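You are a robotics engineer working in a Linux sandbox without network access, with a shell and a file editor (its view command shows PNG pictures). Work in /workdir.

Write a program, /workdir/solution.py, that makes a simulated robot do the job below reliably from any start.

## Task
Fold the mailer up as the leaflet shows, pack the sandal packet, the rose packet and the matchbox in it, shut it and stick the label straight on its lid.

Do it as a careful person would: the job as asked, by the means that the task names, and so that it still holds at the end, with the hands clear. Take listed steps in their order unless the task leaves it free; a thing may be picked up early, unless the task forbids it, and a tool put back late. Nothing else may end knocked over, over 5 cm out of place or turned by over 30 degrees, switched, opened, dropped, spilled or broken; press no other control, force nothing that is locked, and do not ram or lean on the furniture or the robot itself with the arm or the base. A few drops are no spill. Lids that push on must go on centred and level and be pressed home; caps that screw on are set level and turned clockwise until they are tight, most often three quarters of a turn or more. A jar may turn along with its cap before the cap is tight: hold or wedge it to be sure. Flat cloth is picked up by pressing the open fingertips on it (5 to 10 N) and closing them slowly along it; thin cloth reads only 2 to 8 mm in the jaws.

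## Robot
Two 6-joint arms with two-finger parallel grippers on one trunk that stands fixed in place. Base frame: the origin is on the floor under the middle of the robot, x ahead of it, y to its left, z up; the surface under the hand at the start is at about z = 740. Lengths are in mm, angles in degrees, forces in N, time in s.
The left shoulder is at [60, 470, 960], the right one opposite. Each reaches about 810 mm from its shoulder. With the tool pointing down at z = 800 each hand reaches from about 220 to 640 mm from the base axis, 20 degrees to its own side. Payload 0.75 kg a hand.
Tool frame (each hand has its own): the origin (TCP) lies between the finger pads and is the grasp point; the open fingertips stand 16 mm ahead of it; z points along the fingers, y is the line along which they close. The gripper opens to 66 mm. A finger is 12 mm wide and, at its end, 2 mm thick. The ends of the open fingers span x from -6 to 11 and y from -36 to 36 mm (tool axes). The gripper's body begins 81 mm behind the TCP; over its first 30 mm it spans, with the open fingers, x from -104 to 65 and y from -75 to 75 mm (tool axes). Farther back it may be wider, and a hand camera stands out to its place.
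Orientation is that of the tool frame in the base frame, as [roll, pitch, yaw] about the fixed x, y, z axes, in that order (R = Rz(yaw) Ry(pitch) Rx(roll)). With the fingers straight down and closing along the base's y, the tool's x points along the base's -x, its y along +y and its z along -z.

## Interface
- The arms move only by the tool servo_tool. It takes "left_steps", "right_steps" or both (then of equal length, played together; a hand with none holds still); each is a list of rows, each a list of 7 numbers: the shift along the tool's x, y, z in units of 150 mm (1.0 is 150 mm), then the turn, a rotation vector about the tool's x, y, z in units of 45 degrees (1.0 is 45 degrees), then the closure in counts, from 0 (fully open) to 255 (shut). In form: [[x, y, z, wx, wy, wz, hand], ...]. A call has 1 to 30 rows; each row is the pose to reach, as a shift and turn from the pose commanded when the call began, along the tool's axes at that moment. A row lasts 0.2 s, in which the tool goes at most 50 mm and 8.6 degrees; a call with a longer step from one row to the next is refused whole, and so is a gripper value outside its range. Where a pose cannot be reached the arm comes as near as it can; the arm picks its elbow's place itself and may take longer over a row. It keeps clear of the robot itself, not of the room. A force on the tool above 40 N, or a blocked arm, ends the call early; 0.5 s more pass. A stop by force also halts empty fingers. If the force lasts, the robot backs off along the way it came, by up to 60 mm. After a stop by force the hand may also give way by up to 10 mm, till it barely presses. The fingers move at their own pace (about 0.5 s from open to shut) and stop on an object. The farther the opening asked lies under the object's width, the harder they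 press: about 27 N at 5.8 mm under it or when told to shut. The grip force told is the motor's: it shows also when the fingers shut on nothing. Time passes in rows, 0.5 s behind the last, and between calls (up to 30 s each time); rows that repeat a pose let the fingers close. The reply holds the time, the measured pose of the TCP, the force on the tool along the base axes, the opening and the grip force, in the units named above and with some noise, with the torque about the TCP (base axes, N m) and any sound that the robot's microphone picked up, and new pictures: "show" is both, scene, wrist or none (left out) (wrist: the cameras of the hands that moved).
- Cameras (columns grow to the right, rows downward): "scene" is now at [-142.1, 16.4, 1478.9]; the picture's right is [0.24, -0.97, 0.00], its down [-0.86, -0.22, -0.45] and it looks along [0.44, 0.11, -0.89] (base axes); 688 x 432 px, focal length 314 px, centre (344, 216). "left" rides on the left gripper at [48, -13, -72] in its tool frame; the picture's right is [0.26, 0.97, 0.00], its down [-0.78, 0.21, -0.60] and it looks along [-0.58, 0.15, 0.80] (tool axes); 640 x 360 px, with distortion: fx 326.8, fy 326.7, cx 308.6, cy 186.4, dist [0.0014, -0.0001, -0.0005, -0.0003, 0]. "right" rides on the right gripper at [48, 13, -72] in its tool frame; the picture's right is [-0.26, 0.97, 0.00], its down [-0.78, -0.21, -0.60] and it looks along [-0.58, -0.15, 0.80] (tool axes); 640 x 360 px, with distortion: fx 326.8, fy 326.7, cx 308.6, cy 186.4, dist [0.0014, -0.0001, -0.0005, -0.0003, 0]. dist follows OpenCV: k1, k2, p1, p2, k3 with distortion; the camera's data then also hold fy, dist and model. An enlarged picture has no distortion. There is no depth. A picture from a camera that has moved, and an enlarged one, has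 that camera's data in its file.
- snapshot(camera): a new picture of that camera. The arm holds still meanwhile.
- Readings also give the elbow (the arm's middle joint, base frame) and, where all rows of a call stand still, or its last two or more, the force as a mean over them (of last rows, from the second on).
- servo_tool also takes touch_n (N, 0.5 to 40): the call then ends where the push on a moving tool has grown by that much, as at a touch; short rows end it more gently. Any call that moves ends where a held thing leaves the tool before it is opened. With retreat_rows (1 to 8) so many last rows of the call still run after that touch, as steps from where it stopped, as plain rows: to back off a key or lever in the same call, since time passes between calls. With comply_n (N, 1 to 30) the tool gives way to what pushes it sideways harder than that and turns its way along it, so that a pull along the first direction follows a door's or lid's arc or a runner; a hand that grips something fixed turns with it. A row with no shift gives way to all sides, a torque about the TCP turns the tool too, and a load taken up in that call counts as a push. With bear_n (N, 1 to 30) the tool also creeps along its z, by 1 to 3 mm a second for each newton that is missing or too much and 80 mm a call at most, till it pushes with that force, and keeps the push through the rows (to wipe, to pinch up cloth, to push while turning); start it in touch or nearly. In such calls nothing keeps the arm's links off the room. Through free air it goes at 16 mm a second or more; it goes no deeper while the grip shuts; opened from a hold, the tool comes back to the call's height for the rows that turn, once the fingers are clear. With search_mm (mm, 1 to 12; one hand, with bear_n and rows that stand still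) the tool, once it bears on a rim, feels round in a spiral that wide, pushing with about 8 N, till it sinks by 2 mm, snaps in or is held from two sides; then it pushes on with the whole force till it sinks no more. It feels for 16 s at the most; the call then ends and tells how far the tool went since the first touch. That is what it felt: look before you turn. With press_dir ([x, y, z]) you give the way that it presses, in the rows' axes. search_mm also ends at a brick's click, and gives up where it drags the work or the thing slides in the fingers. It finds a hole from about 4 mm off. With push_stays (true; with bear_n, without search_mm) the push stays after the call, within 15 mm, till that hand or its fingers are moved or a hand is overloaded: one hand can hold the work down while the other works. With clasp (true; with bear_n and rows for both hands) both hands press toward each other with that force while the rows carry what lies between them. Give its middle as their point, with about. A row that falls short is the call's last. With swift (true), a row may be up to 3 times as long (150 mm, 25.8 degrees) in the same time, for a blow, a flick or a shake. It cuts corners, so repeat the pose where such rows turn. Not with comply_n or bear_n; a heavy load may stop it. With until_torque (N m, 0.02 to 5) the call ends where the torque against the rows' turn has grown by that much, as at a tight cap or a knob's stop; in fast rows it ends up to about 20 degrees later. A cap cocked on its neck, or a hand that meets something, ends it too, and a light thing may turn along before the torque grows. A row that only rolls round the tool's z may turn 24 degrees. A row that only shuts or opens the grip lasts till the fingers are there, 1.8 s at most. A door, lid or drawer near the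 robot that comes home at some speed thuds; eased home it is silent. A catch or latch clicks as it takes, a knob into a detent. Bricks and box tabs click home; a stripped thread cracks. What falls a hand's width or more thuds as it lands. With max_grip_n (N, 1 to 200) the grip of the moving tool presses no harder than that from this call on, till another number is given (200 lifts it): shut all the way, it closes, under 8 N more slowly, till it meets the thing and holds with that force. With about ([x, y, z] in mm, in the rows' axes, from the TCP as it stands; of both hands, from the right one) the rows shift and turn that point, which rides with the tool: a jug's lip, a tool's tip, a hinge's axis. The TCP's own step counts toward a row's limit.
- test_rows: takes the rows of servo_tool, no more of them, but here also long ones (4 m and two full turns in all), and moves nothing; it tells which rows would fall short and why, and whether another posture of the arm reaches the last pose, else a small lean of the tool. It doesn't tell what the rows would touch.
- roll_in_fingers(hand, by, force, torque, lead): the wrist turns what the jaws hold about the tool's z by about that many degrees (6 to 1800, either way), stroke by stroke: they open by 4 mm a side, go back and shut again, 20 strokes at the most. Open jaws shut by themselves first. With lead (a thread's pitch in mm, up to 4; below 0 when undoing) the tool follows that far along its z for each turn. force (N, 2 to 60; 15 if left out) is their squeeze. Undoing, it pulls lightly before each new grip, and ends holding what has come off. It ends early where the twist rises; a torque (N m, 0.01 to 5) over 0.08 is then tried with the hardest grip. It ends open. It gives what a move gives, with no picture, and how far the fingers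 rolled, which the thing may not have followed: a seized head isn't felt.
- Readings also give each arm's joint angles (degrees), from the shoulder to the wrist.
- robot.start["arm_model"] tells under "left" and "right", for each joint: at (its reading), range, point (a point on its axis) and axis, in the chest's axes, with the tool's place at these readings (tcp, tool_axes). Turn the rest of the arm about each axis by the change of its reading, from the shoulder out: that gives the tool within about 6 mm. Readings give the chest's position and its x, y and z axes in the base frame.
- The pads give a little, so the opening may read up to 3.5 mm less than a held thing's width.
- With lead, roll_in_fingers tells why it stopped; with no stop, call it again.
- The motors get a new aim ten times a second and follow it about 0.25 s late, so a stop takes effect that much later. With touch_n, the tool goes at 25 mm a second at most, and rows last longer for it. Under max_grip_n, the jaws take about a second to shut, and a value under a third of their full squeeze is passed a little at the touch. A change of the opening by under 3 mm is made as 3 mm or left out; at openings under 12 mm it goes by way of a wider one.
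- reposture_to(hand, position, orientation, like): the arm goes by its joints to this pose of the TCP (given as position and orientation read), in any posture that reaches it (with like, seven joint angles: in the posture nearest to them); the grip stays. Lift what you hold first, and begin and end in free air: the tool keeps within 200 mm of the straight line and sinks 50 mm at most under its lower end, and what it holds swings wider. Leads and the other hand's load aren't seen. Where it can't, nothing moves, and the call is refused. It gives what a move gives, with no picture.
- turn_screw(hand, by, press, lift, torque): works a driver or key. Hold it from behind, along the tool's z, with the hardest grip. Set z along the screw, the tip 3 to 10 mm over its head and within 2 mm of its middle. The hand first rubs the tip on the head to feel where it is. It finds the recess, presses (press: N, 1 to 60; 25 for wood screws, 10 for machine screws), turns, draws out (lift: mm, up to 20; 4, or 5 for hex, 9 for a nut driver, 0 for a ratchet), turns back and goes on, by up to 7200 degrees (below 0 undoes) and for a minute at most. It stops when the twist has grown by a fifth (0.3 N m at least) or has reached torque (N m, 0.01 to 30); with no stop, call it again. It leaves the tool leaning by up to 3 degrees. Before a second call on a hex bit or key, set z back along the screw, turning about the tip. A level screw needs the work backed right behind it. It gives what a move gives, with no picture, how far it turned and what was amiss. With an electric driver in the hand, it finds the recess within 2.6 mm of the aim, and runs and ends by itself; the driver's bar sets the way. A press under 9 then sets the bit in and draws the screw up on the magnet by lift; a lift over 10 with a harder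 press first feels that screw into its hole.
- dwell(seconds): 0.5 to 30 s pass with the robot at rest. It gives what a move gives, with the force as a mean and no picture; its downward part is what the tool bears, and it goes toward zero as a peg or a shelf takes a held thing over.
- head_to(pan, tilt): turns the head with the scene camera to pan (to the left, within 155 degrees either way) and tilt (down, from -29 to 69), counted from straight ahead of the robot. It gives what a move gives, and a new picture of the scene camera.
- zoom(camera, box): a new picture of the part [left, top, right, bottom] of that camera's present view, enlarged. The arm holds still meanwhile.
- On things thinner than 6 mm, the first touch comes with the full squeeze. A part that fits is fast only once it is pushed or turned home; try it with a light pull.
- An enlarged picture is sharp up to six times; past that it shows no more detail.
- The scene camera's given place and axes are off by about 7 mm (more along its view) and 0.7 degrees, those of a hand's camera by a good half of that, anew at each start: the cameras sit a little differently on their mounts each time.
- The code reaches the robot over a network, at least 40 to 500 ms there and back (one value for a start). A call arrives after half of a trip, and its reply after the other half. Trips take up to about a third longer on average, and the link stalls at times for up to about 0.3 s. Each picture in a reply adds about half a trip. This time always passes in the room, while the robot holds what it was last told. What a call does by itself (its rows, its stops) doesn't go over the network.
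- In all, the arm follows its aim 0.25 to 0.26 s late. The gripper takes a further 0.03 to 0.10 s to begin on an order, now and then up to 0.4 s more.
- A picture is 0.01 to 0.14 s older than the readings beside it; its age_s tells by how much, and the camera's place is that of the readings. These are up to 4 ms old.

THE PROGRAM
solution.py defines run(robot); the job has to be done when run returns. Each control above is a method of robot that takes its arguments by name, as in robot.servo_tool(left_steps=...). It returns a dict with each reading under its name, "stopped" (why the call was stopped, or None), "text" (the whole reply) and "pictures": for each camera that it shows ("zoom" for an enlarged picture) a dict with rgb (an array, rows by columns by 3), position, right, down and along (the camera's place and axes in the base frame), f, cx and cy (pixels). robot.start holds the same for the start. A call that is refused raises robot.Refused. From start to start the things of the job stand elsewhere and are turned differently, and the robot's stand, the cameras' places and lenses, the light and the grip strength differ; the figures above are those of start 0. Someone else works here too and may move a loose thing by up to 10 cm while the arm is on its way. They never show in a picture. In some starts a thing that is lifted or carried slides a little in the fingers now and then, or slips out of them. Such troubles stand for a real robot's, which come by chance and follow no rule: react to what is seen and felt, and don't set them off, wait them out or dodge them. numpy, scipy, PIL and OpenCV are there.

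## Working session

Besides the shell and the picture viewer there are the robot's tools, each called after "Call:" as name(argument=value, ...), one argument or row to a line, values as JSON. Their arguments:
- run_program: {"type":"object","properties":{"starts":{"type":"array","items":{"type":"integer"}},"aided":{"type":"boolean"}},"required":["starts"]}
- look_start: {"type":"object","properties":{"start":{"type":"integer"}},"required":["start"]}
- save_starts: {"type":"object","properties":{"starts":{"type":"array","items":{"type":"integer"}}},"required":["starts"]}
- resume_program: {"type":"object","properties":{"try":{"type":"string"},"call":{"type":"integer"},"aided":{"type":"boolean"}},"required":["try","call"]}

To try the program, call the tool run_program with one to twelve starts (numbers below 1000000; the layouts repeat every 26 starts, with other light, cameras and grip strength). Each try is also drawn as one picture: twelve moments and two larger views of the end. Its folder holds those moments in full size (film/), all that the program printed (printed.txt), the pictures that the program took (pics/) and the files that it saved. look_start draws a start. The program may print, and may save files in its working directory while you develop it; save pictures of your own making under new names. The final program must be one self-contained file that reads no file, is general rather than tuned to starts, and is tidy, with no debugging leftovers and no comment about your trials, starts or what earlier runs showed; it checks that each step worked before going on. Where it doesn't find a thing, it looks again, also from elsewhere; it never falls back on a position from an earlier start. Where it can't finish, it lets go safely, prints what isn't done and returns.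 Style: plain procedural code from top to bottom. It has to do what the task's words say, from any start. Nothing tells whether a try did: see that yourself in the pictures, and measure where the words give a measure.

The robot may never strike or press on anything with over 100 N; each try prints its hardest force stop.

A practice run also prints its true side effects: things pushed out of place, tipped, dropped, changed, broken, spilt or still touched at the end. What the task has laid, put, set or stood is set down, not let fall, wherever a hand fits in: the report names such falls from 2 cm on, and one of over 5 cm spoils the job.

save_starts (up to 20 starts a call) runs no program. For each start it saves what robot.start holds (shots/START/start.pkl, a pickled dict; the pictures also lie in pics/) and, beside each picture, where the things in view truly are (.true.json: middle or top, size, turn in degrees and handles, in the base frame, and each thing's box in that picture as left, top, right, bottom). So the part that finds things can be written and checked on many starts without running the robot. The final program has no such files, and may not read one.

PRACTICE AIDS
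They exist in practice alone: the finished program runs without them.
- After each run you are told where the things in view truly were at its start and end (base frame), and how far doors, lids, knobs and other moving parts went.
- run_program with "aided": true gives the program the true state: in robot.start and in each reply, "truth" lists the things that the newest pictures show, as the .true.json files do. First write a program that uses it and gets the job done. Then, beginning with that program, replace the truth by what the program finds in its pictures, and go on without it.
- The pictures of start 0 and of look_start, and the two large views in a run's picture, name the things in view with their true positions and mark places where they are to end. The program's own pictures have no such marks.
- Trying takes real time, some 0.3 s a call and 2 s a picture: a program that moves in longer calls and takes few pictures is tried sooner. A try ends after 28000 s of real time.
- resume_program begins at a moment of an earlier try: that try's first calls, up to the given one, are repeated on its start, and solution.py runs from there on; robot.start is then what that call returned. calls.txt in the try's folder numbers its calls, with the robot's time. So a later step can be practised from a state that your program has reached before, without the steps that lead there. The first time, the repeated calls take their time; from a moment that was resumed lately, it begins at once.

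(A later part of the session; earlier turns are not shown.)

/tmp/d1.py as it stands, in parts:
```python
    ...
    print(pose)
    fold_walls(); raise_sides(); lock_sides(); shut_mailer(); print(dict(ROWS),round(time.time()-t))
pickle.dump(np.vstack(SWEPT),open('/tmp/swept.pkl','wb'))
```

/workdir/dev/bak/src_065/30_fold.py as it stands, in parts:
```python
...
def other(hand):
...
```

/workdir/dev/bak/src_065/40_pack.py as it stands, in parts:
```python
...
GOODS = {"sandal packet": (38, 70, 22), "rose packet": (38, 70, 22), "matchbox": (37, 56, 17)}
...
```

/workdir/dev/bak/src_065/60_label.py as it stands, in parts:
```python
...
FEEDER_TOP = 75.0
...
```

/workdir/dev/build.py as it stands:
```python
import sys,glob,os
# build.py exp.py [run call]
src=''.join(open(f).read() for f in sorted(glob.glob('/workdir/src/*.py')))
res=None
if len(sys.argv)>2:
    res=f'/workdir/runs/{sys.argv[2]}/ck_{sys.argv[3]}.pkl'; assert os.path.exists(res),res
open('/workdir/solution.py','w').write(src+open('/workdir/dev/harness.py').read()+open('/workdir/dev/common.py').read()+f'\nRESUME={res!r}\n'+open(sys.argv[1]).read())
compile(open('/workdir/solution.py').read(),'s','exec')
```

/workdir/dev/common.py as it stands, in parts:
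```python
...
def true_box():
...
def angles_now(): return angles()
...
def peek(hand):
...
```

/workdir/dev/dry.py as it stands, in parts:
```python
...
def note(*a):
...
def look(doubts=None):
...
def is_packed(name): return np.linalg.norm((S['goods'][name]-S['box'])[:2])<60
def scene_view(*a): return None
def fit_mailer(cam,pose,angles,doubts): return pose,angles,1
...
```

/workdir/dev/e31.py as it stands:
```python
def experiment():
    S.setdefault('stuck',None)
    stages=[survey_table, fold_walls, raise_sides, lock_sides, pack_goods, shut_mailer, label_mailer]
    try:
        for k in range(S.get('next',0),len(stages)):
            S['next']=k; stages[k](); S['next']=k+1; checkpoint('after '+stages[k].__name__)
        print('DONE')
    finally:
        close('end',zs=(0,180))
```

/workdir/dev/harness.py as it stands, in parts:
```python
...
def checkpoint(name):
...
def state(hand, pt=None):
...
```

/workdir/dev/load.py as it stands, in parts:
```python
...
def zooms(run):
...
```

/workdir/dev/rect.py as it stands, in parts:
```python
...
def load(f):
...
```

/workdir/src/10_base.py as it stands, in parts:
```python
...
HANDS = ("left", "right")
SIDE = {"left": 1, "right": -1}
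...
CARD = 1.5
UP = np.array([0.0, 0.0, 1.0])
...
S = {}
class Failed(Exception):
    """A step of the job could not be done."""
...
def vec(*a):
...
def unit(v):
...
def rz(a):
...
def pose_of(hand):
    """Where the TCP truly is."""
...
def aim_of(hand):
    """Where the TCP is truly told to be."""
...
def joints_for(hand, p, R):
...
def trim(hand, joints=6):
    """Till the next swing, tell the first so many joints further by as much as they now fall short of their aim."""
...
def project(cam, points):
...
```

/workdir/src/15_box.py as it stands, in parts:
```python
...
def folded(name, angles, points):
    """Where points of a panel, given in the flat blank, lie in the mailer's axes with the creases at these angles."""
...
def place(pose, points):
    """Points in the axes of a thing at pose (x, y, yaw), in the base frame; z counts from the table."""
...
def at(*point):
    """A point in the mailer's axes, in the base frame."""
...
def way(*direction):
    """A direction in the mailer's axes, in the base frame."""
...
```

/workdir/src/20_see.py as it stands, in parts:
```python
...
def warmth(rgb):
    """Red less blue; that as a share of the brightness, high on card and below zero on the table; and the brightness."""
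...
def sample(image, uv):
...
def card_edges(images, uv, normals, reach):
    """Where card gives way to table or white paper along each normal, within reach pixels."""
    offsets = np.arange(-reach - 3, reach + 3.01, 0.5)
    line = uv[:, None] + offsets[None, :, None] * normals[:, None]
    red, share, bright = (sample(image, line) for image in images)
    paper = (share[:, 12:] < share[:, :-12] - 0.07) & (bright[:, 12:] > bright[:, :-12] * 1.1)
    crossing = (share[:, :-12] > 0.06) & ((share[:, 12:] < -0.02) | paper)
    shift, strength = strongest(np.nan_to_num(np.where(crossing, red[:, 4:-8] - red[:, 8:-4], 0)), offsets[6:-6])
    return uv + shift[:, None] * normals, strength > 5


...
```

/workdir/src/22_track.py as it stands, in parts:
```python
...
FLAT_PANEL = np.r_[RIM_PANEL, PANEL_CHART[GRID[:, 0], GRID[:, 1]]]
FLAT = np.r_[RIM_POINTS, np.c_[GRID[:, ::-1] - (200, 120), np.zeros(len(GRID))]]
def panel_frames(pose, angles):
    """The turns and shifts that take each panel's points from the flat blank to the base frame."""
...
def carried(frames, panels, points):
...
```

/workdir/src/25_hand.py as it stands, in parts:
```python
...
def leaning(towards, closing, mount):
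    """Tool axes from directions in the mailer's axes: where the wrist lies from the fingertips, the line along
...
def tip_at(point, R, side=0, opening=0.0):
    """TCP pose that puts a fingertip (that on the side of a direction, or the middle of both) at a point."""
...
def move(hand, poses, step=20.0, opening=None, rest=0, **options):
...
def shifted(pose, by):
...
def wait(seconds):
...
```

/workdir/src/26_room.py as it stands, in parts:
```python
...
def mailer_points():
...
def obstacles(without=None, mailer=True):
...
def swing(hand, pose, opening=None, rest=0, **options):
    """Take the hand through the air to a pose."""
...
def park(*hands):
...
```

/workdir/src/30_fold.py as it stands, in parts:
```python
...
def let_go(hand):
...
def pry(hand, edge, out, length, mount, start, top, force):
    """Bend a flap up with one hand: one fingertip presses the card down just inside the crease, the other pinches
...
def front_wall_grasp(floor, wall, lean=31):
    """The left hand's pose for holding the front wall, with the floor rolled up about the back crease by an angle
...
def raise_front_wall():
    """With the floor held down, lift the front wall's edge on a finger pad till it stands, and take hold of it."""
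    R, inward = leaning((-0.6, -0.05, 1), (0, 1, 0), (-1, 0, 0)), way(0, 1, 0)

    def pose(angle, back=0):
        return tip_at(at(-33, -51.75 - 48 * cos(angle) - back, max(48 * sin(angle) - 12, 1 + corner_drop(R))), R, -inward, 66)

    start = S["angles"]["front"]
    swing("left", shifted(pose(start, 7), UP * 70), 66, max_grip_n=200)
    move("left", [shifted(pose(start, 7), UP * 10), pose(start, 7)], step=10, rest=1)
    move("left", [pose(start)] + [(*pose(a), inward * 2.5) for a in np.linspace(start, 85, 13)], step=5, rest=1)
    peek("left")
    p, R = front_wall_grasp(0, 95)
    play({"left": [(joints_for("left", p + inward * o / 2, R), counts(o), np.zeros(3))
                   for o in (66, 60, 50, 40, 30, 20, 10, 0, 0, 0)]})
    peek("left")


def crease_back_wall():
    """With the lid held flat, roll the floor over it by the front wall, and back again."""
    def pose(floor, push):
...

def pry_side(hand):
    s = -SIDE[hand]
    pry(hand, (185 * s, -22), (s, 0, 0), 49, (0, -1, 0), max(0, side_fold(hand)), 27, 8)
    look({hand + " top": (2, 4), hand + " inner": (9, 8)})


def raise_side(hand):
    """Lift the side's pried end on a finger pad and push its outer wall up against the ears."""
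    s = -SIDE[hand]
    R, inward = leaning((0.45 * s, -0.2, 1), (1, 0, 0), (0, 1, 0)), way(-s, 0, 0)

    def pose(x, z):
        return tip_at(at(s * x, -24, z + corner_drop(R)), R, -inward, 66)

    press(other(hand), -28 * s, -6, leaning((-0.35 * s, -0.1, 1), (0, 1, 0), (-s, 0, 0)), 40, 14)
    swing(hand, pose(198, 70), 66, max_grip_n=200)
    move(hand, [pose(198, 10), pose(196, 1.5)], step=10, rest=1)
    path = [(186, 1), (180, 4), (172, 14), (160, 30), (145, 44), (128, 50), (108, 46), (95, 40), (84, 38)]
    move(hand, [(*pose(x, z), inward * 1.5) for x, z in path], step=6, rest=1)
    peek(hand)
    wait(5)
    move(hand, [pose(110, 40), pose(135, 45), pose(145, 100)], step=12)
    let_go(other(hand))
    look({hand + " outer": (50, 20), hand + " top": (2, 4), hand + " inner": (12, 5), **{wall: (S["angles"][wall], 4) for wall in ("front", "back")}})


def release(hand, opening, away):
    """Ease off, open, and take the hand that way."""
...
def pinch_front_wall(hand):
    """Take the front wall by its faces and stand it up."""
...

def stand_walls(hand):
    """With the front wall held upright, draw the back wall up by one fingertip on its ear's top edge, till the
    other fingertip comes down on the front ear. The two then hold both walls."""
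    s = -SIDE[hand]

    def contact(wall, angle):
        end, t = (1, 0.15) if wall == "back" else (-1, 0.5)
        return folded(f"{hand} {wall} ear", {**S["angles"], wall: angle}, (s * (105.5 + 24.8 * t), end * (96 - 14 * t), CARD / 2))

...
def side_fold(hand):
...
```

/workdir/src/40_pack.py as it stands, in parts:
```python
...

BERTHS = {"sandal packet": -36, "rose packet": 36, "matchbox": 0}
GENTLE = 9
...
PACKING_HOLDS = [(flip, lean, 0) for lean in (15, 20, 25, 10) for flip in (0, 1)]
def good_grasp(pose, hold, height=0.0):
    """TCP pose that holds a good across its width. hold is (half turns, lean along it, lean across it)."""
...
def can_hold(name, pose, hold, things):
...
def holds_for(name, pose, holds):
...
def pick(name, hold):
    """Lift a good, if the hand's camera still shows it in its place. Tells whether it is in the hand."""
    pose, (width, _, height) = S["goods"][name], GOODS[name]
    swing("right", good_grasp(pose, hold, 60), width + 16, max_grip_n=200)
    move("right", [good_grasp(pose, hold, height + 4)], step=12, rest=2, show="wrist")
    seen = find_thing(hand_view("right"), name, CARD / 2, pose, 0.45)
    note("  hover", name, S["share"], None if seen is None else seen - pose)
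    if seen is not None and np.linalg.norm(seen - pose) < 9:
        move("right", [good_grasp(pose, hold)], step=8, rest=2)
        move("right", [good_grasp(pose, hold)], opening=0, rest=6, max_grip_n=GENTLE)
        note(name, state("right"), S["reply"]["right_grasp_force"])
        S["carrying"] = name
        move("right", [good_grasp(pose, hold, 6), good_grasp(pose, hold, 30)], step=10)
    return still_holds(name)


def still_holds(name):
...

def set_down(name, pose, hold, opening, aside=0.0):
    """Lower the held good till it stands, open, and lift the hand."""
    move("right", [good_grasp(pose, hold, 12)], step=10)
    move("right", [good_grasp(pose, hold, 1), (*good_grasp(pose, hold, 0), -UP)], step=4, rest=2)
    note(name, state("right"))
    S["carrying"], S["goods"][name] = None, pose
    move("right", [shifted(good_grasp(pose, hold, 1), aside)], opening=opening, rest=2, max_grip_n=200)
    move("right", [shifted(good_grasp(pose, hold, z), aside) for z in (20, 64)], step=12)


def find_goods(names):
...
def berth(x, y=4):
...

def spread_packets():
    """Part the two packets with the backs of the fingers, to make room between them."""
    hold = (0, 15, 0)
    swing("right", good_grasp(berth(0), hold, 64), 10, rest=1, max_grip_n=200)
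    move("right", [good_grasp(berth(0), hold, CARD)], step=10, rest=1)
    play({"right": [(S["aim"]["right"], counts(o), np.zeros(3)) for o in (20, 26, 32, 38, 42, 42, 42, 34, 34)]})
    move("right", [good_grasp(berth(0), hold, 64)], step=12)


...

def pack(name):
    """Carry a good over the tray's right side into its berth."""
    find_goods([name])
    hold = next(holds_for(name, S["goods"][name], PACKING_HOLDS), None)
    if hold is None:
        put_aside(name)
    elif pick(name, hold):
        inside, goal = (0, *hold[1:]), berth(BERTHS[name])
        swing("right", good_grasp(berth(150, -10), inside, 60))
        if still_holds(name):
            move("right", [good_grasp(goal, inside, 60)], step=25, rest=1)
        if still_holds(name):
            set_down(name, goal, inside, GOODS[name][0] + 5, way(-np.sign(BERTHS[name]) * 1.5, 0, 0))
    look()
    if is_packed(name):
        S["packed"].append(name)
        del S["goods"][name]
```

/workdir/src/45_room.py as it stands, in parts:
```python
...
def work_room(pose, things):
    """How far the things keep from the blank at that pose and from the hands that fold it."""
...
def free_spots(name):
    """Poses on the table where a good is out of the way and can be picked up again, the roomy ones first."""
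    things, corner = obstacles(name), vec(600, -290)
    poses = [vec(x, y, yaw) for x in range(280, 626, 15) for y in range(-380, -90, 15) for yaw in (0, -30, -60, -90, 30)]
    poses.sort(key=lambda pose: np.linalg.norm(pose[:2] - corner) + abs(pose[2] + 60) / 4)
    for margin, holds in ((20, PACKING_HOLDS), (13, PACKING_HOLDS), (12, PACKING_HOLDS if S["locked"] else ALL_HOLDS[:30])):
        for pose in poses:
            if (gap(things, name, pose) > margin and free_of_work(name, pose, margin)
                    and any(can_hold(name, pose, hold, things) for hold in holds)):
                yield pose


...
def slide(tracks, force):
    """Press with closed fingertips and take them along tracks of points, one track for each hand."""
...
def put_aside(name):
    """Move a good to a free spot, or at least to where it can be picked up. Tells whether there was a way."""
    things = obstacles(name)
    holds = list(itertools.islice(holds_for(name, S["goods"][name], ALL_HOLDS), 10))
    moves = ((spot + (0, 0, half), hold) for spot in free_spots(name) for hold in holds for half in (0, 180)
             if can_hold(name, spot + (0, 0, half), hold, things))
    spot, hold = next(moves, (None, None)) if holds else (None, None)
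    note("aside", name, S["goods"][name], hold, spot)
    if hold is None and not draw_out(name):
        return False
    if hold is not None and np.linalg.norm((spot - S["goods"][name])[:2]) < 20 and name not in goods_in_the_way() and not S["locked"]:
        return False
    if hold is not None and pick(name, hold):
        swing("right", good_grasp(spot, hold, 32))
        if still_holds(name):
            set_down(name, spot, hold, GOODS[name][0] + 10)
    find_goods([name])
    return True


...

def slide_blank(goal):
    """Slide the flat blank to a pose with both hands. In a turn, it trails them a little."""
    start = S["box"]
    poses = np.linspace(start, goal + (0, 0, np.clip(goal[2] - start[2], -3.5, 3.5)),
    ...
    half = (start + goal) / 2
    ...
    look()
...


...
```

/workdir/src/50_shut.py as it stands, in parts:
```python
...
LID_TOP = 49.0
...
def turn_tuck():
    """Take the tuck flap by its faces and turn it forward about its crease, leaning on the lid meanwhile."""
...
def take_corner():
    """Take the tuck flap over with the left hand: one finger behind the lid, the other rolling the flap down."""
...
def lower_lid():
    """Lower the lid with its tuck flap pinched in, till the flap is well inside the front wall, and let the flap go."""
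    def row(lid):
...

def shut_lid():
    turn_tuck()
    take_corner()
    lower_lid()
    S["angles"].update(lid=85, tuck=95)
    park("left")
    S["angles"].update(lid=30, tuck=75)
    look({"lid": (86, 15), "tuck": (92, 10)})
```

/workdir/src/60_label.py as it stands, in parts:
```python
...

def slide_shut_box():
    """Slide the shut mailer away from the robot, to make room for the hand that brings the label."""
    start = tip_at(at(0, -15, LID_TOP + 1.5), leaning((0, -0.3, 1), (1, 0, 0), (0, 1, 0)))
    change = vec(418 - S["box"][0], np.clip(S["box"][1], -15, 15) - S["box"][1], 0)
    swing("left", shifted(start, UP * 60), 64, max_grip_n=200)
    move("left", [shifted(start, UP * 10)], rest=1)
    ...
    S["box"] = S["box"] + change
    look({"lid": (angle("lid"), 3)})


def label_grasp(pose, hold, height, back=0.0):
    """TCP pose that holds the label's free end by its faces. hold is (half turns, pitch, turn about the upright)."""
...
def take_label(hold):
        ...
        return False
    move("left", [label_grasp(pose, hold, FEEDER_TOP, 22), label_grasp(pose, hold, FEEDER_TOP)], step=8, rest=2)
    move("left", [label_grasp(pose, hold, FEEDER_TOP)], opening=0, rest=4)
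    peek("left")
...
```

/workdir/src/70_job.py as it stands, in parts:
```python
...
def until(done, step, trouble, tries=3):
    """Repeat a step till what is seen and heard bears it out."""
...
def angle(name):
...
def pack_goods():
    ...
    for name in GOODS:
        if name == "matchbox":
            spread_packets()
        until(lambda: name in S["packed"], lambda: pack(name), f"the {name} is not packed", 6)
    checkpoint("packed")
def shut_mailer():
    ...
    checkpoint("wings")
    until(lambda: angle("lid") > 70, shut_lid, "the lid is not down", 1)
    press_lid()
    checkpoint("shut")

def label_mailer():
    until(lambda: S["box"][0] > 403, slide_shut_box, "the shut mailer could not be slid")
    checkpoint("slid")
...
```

```bash
cd /workdir && cat > dev/ed.py <<'EOF'
def sub(f,a,b,n=1):
    f='/workdir/src/'+f; s=open(f).read(); assert s.count(a)>=1,(f,a); assert n==0 or s.count(a)==n,(f,a,s.count(a)); open(f,'w').write(s.replace(a,b))
def redef(f,name,new):
    import re
    f='/workdir/src/'+f; s=open(f).read(); m=re.search(r'^def %s\(.*?(?=^\S|\Z)'%name,s.replace('def %s('%name,'def %s('%name),re.S|re.M) if 0 else None
    i=s.index('\ndef %s('%name)+1; m=re.search(r'\n\n\n(?=\S)',s[i:]); j=i+m.start()+1 if m else len(s)
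    open(f,'w').write(s[:i]+new.strip('\n')+'\n'+s[j:] if new.strip() else s[:i-2]+s[j:] if m else s[:i-2])
EOF
python3 - <<'EOF'
exec(open('/workdir/dev/ed.py').read())
sub('20_see.py','paper = (share[:, 12:] < share[:, :-12] - 0.07) &','paper = (share[:, 12:] < np.minimum(0.09, share[:, :-12] - 0.06)) &')
F='30_fold.py'
redef(F,'pry_side','''
def pry_side(hand):
    s, start = -SIDE[hand], np.clip(side_fold(hand) - 1.5, 0, 12)
    pry(hand, (185 * s, -22), (s, 0, 0), 49, (0, -1, 0), start, 32 - start * 0.8, 8)
    look({hand + " top": (2, 4), hand + " inner": (9, 8)})
''')
sub(F,'''    move(hand, [pose(198, 10), pose(196, 1.5)], step=10, rest=1)
    path = [(186, 1), (180, 4),''','''    move(hand, [pose(198, 10), pose(196, 0), (*pose(194, 0), -UP * 3)], step=6, rest=1)
    peek(hand)
    path = [(186, 0), (180, 3),''')
redef(F,'stand_walls','''
def draw_back_wall(hand, goal):
    """Draw the back wall up to an angle by one fingertip on its ear's top edge, till the other fingertip comes down on
    the front ear. Returns the angle at which the wall is then seen to stand."""
    s, start = -SIDE[hand], S["angles"]["back"]

    def contact(wall, angle):
        end, t = (1, 0.15) if wall == "back" else (-1, 0.5)
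        return folded(f"{hand} {wall} ear", {**S["angles"], wall: angle}, (s * (105.5 + 24.8 * t), end * (96 - 14 * t), CARD / 2))

    a, b = contact("front", 87), contact("back", goal)
    span, middle = (b - a) * (0, 1, 1), (a[0] + b[0]) / 2 - s
    R = leaning(np.cross((1, 0, 0), unit(span)) + (0.3 * s, 0, 0), span, (-s, 0, 0))

    def pose(back, push, lift=0.0):
        b = vec(middle, *contact("back", back)[1:])
        strut = unit(vec(middle, 51, 0) - b)
        return (*tip_at(at(*(b - span / 2)) + UP * lift, R), way(*strut) * push - way(0, 1, 0) * min(push, (back - start) / 14))

    first = start - 3
    swing(hand, shifted(pose(start, 0), way(s * 30, -15, 50)), np.linalg.norm(span) - 3, max_grip_n=200)
    move(hand, [pose(first, 0, 10)], step=10, rest=2)
    trim(hand, 1)
    move(hand, [pose(first, 0), (*pose(first, 0)[:2], -UP * 5)], step=3, rest=1)
    for angles in np.linspace(start, goal - 1, 10)[1:].reshape(3, 3):
        peek(hand)
        trim(hand, 1)
        move(hand, [pose(angle, 5) for angle in angles], step=3)
    move(hand, [(*pose(goal, 0)[:2], way(0, -1.5, -8))], step=3, rest=2)
    peek(hand)
    standing = {**S["angles"], "front": 87, "back": 86}
    cam = scene_view(carried(panel_frames(S["box"], standing), FLAT_PANEL, FLAT), 18)
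    fits = [fit_mailer(cam, S["box"], {**standing, "back": back}, {"back": 8, hand + " outer": 10}) for back in (86, 72)]
    seen, angles, share = max(fits, key=lambda fit: fit[2])
    note("  stood", goal, angles["back"], share, seen - S["box"], angles[hand + " outer"])
    if not 84 < angles["back"] < 90:
        move(hand, [pose(b, 2) for b in np.linspace(80, start, 4)] + [pose(start, 0, 10)], step=5)
        move(hand, [shifted(pose(start, 0), way(s * 30, -15, 50))])
        cam = scene_view(mailer_points(), 18)
        rest = fit_mailer(cam, S["box"], {**S["angles"], "front": 87, "back": start + 4}, {"back": 8, hand + " outer": 10})[1]
        S["angles"]["back"] = np.clip(rest["back"], start, 72)
    return angles["back"]


def stand_walls(hand):
    """Get the front and back walls upright, held by that hand alone."""
    pinch_front_wall(other(hand))
    goal = 87
    for _ in range(5):
        reached = draw_back_wall(hand, goal)
        if 84 < reached < 90:
            S["angles"].update(front=87, back=86)
            return release(other(hand), 24, way(0, -15, 80))
        goal += np.clip(87 - reached, -4, 4) * (reached > 75)
    raise Failed("the back wall could not be stood upright")
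''')
P='40_pack.py'
sub(P,'BERTHS = {"sandal packet": -36, "rose packet": 36, "matchbox": 0}','BERTHS = {"sandal packet": -44, "rose packet": 44, "matchbox": 0}')
sub(P,'''step=12, rest=2, show="wrist")
''','''step=12, rest=2, show="wrist")
    trim("right")
''')
redef(P,'set_down','''
def set_down(name, pose, hold, floor, slack):
    """Lower the held good till it stands on a floor at that height, open by some slack, and lift the hand."""
    move("right", [good_grasp(pose, hold, floor + 26)], step=10, rest=1)
    trim("right")
    move("right", [good_grasp(pose, hold, floor + 1), (*good_grasp(pose, hold, floor - 0.5), -UP)], step=5, rest=2)
    note(name, state("right"))
    S["carrying"], S["goods"][name] = None, pose
    move("right", [good_grasp(pose, hold, floor)], opening=GOODS[name][0] + slack, rest=2, max_grip_n=200)
    move("right", [good_grasp(pose, hold, z) for z in (20, 64)], step=12)
''')
redef(P,'spread_packets','')
redef(P,'pack','''
def pack(name):
    """Carry a good over the tray's right side into its berth. The hand leans away from the wall beside the berth."""
    find_goods([name])
    hold = next(holds_for(name, S["goods"][name], PACKING_HOLDS), None)
    if hold is None:
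        put_aside(name)
    elif pick(name, hold):
        side, level = np.sign(BERTHS[name]), (0, *hold[1:])
        leant, goal = (0, hold[1], -10 * side), berth(BERTHS[name])
        swing("right", good_grasp(berth(150, -10), level, 32))
        if still_holds(name):
            move("right", [good_grasp(berth(135, -10), level, 58), good_grasp(berth(50), level, 58), good_grasp(goal, leant, 58)], step=25)
        if still_holds(name):
            set_down(name, goal, leant, CARD + 1.5 * abs(side), 7 if side else 3.5)
    look()
    if is_packed(name):
        S["packed"].append(name)
        del S["goods"][name]
''')
M='45_room.py'
sub(M,'set_down(name, spot, hold, GOODS[name][0] + 10)','set_down(name, spot, hold, 0, 10)')
sub(M,'things, corner = obstacles(name), vec(600, -290)','things, corner = obstacles(name), vec(440, -240) if S["locked"] else vec(600, -290)')
sub(M,'''                    and any(can_hold(name, pose, hold, things) for hold in holds)):''','''                    and all(any(can_hold(name, pose + off, hold, things) for hold in holds) for off in ((4, 6, -3), (4, -6, 3)))):''')
redef(M,'slide_blank','''
def slide_mailer(goal, middle, force):
    """Slide the mailer to a pose with both hands, which press on either side of a point. In a turn, it trails them a little."""
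    start = S["box"]
    poses = np.linspace(start, goal + (0, 0, np.clip(goal[2] - start[2], -3.5, 3.5)),
                        4 + int(np.linalg.norm((goal - start) * (1, 1, 1.5)) / 8))
    across = rz((start[2] + goal[2]) / 2).T @ vec(0, 70, 0)
    slide({hand: [place(pose, middle + across * SIDE[hand]) for pose in poses] for hand in HANDS}, force)
    S["box"] = goal
    look()
    note("slid", start, goal, S["box"] - goal)


def slide_blank(goal):
    half = (S["box"] + goal) / 2
    slide_mailer(goal, np.clip(rz(half[2]).T @ (vec(345, 0, 0) - half * (1, 1, 0)), (-60, -20, CARD), (60, 30, CARD)), 9)
''')
L='60_label.py'
redef(L,'slide_shut_box','''
def slide_shut_box():
    """Slide the shut mailer away from the robot, to make room for the hand that brings the label."""
    slide_mailer(vec(418, np.clip(S["box"][1], -15, 15), -90), vec(0, 0, LID_TOP), 7)
''')
sub(L,'''    move("left", [label_grasp(pose, hold, FEEDER_TOP, 22), label_grasp(pose, hold, FEEDER_TOP)], step=8, rest=2)
''','''    move("left", [label_grasp(pose, hold, FEEDER_TOP, 22), label_grasp(pose, hold, FEEDER_TOP)], step=8, rest=2)
''')
sub(L,'''        look({"lid": (angle("lid"), 3)})
''','''        look()
''')
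H='50_shut.py'
sub(H,'''    """Lower the lid with its tuck flap pinched in, till the flap is well inside the front wall, and let the flap go."""''',
'''    """Lower the lid with its tuck flap pinched in, till the flap is well inside the front wall. Then let the flap go
    and press the lid home with the other finger."""''')
sub(H,'''    peek("left")
    let_go("left")


def press_lid''','''    peek("left")
    if pose_of("left")[0][2] < aim_of("left")[0][2] + 8:
        move("left", [(*pose(91, -8, 52), -UP * 7)], step=2, rest=2)
        peek("left")
        wait(8)
    let_go("left")


def press_lid''')
redef(H,'press_lid','''
def lid_is_shut():
    """Whether the mailer's top is one even face: a lid that stands ajar shows its crease or a gap right across it."""
    top = place(S["box"], [[(x, y, LID_TOP) for x in range(-70, 71, 2)] for y in range(-43, 44)])
    cam = scene_view(top.reshape(-1, 3), 18)
    light = np.log(sample(warmth(cam["rgb"])[2], project(cam, top)) + 30)
    step = abs(np.median(light[3:] - light[:-3], 1)).max()
    note("  lid step", round(float(step), 3), angles_now())
    return step < 0.06
''')
redef(H,'shut_lid','''
def shut_lid():
    turn_tuck()
    take_corner()
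    lower_lid()
    S["angles"].update(lid=50, tuck=75)
    park("left")
    S["angles"].update(lid=91, tuck=88)
    look()
''')
J='70_job.py'
redef(J,'raise_sides','''
def stand_side(hand):
    pry_side(hand)
    if side_fold(hand) > 8:
        raise_side(hand)


def raise_sides():
    for hand in HANDS:
        until(lambda: angle(hand + " outer") > 35, lambda: stand_side(hand), f"the {hand} side does not stand", 8)
        checkpoint("side up")
''')
sub(J,'''        if name == "matchbox":
            spread_packets()
''','')
sub(J,'''    until(lambda: angle("lid") > 70, shut_lid, "the lid is not down", 1)
    press_lid()
''','''    shut_lid()
    if not lid_is_shut():
        raise Failed("the lid does not stay shut")
''')
EOF
cat > /tmp/ls.py <<'EOF'
exec(open('/workdir/dev/load.py').read())
for run,a in (('072_start9',410),('072_start12',390),('072_start14',378)):
    for e,c,T in zooms(run):
        if e['n']>=a and 'mailer' in T:
            S['last']=e['reply']; box=true_box()+S['bias']
            top = place(box, [[(x, y, LID_TOP) for x in range(-70, 71, 2)] for y in range(-43, 44)])
            light = np.log(sample(warmth(c["rgb"])[2], project(c, top)) + 30)
            st=abs(np.median(light[3:] - light[:-3], 1))
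            print(run[9:],e['n'],int(c['f']),round(st.max(),3),st.argmax()-42,end=' | ')
    print()
EOF
python3 /tmp/ls.py; cat dev/d1.py dev/d2.py dev/dry.py
```

```text
__name__='x'; exec(open('/workdir/dev/dry.py').read())
import time
set_out=lambda:None
for pose in eval(sys.argv[1]):
    load_ck('/workdir/runs/066_start1/ck_34.pkl'); S['clutter']=np.zeros((0,3)); S['goods']={}; S['box']=vec(*pose); seen.clear(); SWEPT.clear(); ROWS.clear(); fake(); t=time.time()
    print(pose)
    fold_walls(); raise_sides(); lock_sides(); shut_mailer(); print(dict(ROWS),round(time.time()-t))
pickle.dump(np.vstack(SWEPT),open('/tmp/swept.pkl','wb'))
# dry setting-out and packing on the 26 layouts
__name__='x'; exec(open('/workdir/dev/dry.py').read())
import time
L=pickle.load(open('/workdir/dev/layouts.pkl','rb'))
def tp(t): return vec(*t['centre'][:2],t['yaw'])
def note(*a):
    if 'tight' in str(a[0]): warn(a[0],*a[1:])
    if a[0]=='  hover label': print('   ',*a[:2])
    if a[0] in('aside','route') and len(sys.argv)>2: print('   ',*a)
def layout(k):
    load_ck('/workdir/runs/066_start1/ck_34.pkl'); T=L[k]; seen.clear(); ROWS.clear(); fake()
    S['box']=tp(T['mailer']); S['label']=tp(T['label']); S['goods']={n:tp(T[n]) for n in GOODS}
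    far=np.vstack([mailer_points()]+[block_points(p,GOODS[n]) for n,p in S['goods'].items()]); far=max(605,far[far[:,1]>-200,0].max()+10)
    py=T['green pot']['centre'][1] if 'green pot' in T else -360 ; px=T['green pot']['centre'][0] if 'green pot' in T else 330
    S['clutter']=np.vstack([block_points(S['label'],(120,118,75),(0,42,0)),block_points(S['label'],(60,24,1),(0,-28,75)),block_points(vec(px,py-70,0),(50,195,46)),block_points(vec(px+185,py-40,0),(165,90,46)),block_points(vec(far+20,40,0),(40,440,46))])
res={}
for k in eval(sys.argv[1]):
    layout(k); t=time.time(); print(k)
    try:
        set_out(); res[k]=(dict(S['goods']),S['work'],S['clutter'])
        print('   work',S['work'],round(work_room(S['work'],cKDTree(S['clutter']))),dict(ROWS),round(time.time()-t))
        S['angles'].update({n:90. for n in PANELS if n not in('lid','tuck','left wing','right wing')})
        S['locked']=list(HANDS); pack_goods(); S['angles'].update({n:90. for n in PANELS}); label_mailer()
    except Failed as e: print('   FAILED',e,[f.name for f in traceback.extract_tb(e.__traceback__)],S['box'])
# dry.py : run the built solution.py against a perfect fake robot; report joint limits and clearances
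import sys,pickle,builtins,inspect,collections
src=open('/workdir/solution.py').read(); exec(src)
def load_ck(f):
    S.clear(); S.update(clicks=0,locked=[],packed=[],stuck=None); S.update(pickle.load(open(f,'rb'))); S.pop('bias',None)
seen=set(); SWEPT=[]; ROWS=collections.Counter()
def where(): return '<'.join(f.function for f in inspect.stack(0)[2:] if f.function not in('<module>','move','play','<lambda>','until','experiment','warn'))
def warn(key,*a):
    k=(key,where())
    if k not in seen: seen.add(k); print(' ',k[1],key,*a)
def play(rows,show='none',**o):
    rows=paced({h:led(h,p) for h,p in rows.items()}); n=max(len(r) for r in rows.values()); worst={}; ROWS['rows']+=n; ROWS['calls']+=(n+29)//30
    def bad(key,v,*a):
        if key not in worst or v<worst[key][0]: worst[key]=(round(float(v),1),*a)
    fixed=cKDTree(np.vstack([S['clutter'],[(0,0,-999)]])); transit='swing' in where()
    for k in range(n):
        for h,path in rows.items():
            r=path[min(k,len(path)-1)]; q=r['command']
            for name,v in r.items(): S[name][h]=v
            m=np.minimum(q-JOINT_LOW,JOINT_HIGH-q); m[2]=q[2]-20; m[4]=q[4]-6
            if m.min()<2: bad(h+' joint%d'%m.argmin(),m.min(),q.round(0))
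        sp={h:balls_now(h) for h in HANDS}
        d=(np.linalg.norm(sp['left'][0][:,None]-sp['right'][0],axis=2)-sp['left'][1][:,None]-sp['right'][1]).min()
        if d<6: bad('hands',d)
        for h in rows:
            c,r=sp[h]; big=(r>12)&(r!=24)
            if (c[big,2]-r[big]).min()<TABLE+8: bad(h+' table',(c[big,2]-r[big]).min()-TABLE)
            d=(np.hypot(np.maximum(c[:,0]-190,0),np.maximum(c[:,2]-830,0))-r).min()
            if d<3: bad(h+' plate',d)
            d=(fixed.query(c)[0]-r).min()
            if d<3: bad(h+' clutter',d)
            if not transit: SWEPT.append(np.c_[(c-at(0,0,0))@rz(S['box'][2]),r])
    for k,v in worst.items(): warn(k,*v)
    if 'roll_side' in where(): S['clicks']+=1
    fake()
def fake():
    r={'stopped':None}
    for h in HANDS:
        p,R=forward(h,S['aim'][h]); r.update({h+'_position':p,h+'_orientation':Rotation.from_matrix(R).as_euler('xyz',degrees=True),h+'_opening':37 if S['carrying'] else 66*(1-S['grip'][h]/255),h+'_grasp_force':9,h+'_wrist_force':[0,0,0]})
    S['reply']=r
for f in 'label_shot zoom_on close checkpoint follow_truth wait calibrate shot peek hand_view state'.split(): globals()[f]=lambda *a,**k:None
def note(*a):
    if 'tight' in str(a[0]): warn(a[0],*a[1:])
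def look(doubts=None):
    park(*HANDS); S['angles'].update({n:a for n,(a,_) in (doubts or {}).items()})
def find_on_table(name,near=None): return S['label'] if name=='label' else S['goods'][name]
def find_thing(cam,name,base,near=None,least=0): S['share']=1; return near
def is_packed(name): return np.linalg.norm((S['goods'][name]-S['box'])[:2])<60
def scene_view(*a): return None
def fit_mailer(cam,pose,angles,doubts): return pose,angles,1
def angles(r=None): return ''
def ang(n): return np.nan
DRY=True
if __name__=='__main__':
    load_ck(RESUME)
    if len(sys.argv)>1: S['box']=vec(*map(float,sys.argv[1:4]))
    fake(); experiment(); print('dry run done',dict(ROWS))Traceback (most recent call last):
  File "/tmp/ls.py", line 5, in <module>
    S['last']=e['reply']; box=true_box()+S['bias']
                              ~~~~~~~~^^
  File "<string>", line 7, in true_box
NameError: name 'truth' is not defined
```

```bash
cd /workdir && cat >> dev/load.py <<'EOF'
def truth(r=None): return {t['name']: t for t in (r or S.get('last') or S['reply']).get('truth', [])}
EOF
python3 /tmp/ls.py
sed -i 's/S.pop(.bias.,None)$/S.pop("bias",None); S.setdefault("trim",{h:np.zeros(6) for h in HANDS})/; s/^def scene_view(\*a): return None/def scene_view(*a): return None\ndef lid_is_shut(): return True/' dev/dry.py
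python3 dev/build.py dev/e31.py && (python3 dev/d1.py "[(352,-12,-90),(349,-40,-95),(358,32,-87)]" > /tmp/d1.txt 2>&1 &  python3 dev/d2.py "[3,6,9,12]" > /tmp/d2.txt 2>&1; wait; cut -c1-170 /tmp/d1.txt /tmp/d2.txt)
```

```text
9 414 1836 0.477 25 | 9 422 1846 0.397 11 | 9 423 714 0.314 11 | 9 424 1814 0.396 11 | 9 432 1918 0.423 13 | 9 433 2135 nan -42 | 9 440 2084 0.318 11 | 9 461 1918 0.244 -7 | 9 462 714 0.199 -7 | 9 463 1402 0.256 -7 | 9 464 2142 0.249 -7 | 9 465 2135 nan -42 | 9 466 1137 nan -42 | 9 467 1121 0.236 -7 | 9 468 1137 nan -42 | 9 469 704 0.203 -7 | 
12 392 1656 0.528 33 | 12 400 1477 0.529 28 | 12 408 1512 0.478 16 | 12 409 713 0.427 16 | 12 410 1524 0.474 16 | 12 418 1524 0.453 11 | 12 419 1656 nan -42 | 12 426 1661 0.154 6 | 12 447 1533 0.413 9 | 12 448 713 0.34 10 | 12 449 1595 0.42 9 | 12 450 1661 0.428 9 | 12 451 1656 nan -42 | 12 452 1128 nan -42 | 12 453 1107 0.393 9 | 12 454 1128 nan -42 | 12 455 825 0.361 10 | 
14 379 1624 0.045 -37 | 14 387 1624 0.008 -10 | 14 395 1668 0.01 27 | 14 396 1687 nan -42 | 14 404 1687 0.04 -6 | 14 426 1400 0.029 -28 | 14 427 1692 0.031 -28 | 14 428 749 0.023 -42 | 
(352, -12, -90)
  roll_side<lock_side<lock_sides hands 3.4
{'rows': 2283, 'calls': 222} 3
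(349, -40, -95)
  crease_back_wall<crease_walls<fold_walls left joint1 0.5 [ -37.   68.   27.  -44.   84. -130.]
  crease_back_wall<crease_walls<fold_walls left joint2 -8.7 [ -36.   76.   11.  -44.   90. -136.]
  roll_side<lock_side<lock_sides hands 3.4
{'rows': 2287, 'calls': 222} 3
(358, 32, -87)
  press<crease_back_wall<crease_walls<fold_walls right joint1 1.6 [35. 66. 41. 31. 58. 20.]
  let_go<crease_back_wall<crease_walls<fold_walls right joint1 0.3 [35. 68. 41. 30. 58. 20.]
  roll_side<lock_side<lock_sides hands 3.4
{'rows': 2287, 'calls': 222} 3
3
   work [352. -12. -90.] 19 {'rows': 255, 'calls': 31} 2
      hover label (1, 35, -5)
  take_label<stick_label<label_mailer left clutter -1.7
6
  swing<put_aside<<genexpr><clear_the_way<set_out right clutter 2.8
  set_down<put_aside<<genexpr><clear_the_way<set_out right clutter 2.9
   work [352. -12. -90.] 29 {'rows': 775, 'calls': 87} 5
  pick<pack<pack_goods right clutter 2.6
      hover label (1, 35, 0)
  take_label<stick_label<label_mailer left clutter -1.1
9
   work [352.  36. -93.] 16 {'rows': 280, 'calls': 32} 3
      hover label (1, 35, 0)
  take_label<stick_label<label_mailer left clutter -1.1
12
   work [349. -44. -87.] 4 {'rows': 290, 'calls': 32} 2
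      hover label (1, 35, 0)
  take_label<stick_label<label_mailer left clutter -1.1
```

```bash
cd /workdir && sed -i 's/return step < 0.06/return step < 0.1/' src/50_shut.py && python3 - <<'EOF'
exec(open('/workdir/dev/load.py').read())
S['offset']={h:np.zeros(6) for h in HANDS}
for yaw in (-97,-93,-90,-87,-83):
    print(yaw,end=': ')
    for x in (349,358):
      for y in (-52,-44,-32,-20,0,20,36,44):
        S['box']=vec(x,y,yaw)
        q=np.array([joints_for('left',*front_wall_grasp(f,95-f/4,31+f/14)) for f in np.linspace(7,123,18)])
        R=leaning((0.6,-0.05,1),(1,0,0),(0,1,0)); r=joints_for('right',*tip_at(at(62,178,3),R))
        print('%d:%d/%d'%(y,q[:,1].max(),r[1]),end=' ')
      print('|',end=' ')
    print()
EOF
python3 dev/sum.py 072 "route" | cut -c1-110 | awk '{print $1,$(NF-3),$(NF-2),$(NF-1),$NF}' | sort -u | tr '\n' ';'; python3 dev/sum.py 071 "route" | awk '{print $1,$(NF-3),$(NF-2),$(NF-1),$NF}' | sort -u | tr '\n' ';'
```

```text
-97: -52:75/47 -44:75/47 -32:75/48 -20:69/49 0:63/51 20:58/53 36:56/55 44:55/56 | -52:75/48 -44:75/49 -32:75/50 -20:75/51 0:67/52 20:61/54 36:58/56 44:57/57 | 
-93: -52:71/50 -44:67/50 -32:63/51 -20:60/52 0:56/54 20:54/56 36:52/58 44:51/60 | -52:75/51 -44:75/52 -32:67/53 -20:63/54 0:59/56 20:56/58 36:54/60 44:53/61 | 
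-90: -52:62/52 -44:60/52 -32:58/53 -20:56/55 0:53/57 20:50/59 36:49/62 44:48/63 | -52:66/53 -44:63/54 -32:61/55 -20:58/56 0:55/58 20:52/61 36:50/64 44:50/65 | 
-87: -52:57/54 -44:56/55 -32:54/56 -20:52/57 0:50/60 20:48/62 36:46/65 44:45/67 | -52:60/55 -44:58/56 -32:56/57 -20:54/59 0:52/61 20:49/65 36:48/68 44:47/70 | 
-83: -52:52/57 -44:51/58 -32:50/59 -20:48/61 0:46/64 20:44/68 36:43/72 44:42/76 | -52:54/59 -44:53/60 -32:51/61 -20:50/63 0:48/66 20:46/71 36:44/79 44:43/81 | 
0 [352. -12. -90.] 27.24;10 [349. -16. -90.] 9.36;12 [349. -44. -87.] 6.28;14 [358. 24. -90.] 16.19;15 [352. -24. -90.] 16.87;2 [352. -20. -90.] 18.11;3 [352. -12. -90.] 18.42;9 [349. 20. -93.] 15.15;0 [352. -12. -90.] 27.24;10 [349. -16. -90.] 9.36;12 [349. -44. -87.] 6.18;14 [358. 24. -90.] 16.19;15 [352. -24. -90.] 17.02;2 [352. -20. -90.] 18.04;3 [352. -12. -90.] 18.27;4 [352. -32. -90.] 17.43;8 [349. -44. -93.] 5.94;9 [349. 20. -93.] 15.15;
```

```bash
cd /workdir && python3 - <<'EOF'
exec(open('/workdir/dev/ed.py').read())
redef('45_room.py','choose_work_pose','''
def choose_work_pose():
    """A pose for the mailer in which both arms reach all of it, clear of the clutter. Set aside, its lid has to point
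    back towards the middle."""
    things, best = cKDTree(S["clutter"]), vec(352, -12, -90)
    poses = [vec(x, y, yaw) for x in (349, 352, 358) for y in range(-44, 37, 4) for yaw in (-93, -90, -87)
             if abs(yaw + 90 + y / 7.5) < 6 - (x - 352) / 5]
    return max(poses, key=lambda pose: min(15, work_room(pose, things)) - np.linalg.norm((pose - best) * (2, 1, 4)) / 20)
''')
EOF
python3 dev/build.py dev/e31.py && (python3 dev/d2.py "range(0,13)" > /tmp/d1.txt 2>&1 &  python3 dev/d2.py "range(13,26)" > /tmp/d2.txt 2>&1; wait; cat /tmp/d1.txt /tmp/d2.txt | grep -v "hover label\|take_label.*clutter\|clutter [12]\.\|work" | tr '\n' ' ' | cut -c1-2500)
```

```text
0 1 2 3 4 5 6 7 8 9 10 11 12 13 14 15 16 17 18 19 20 21 22 23 24 25 
```

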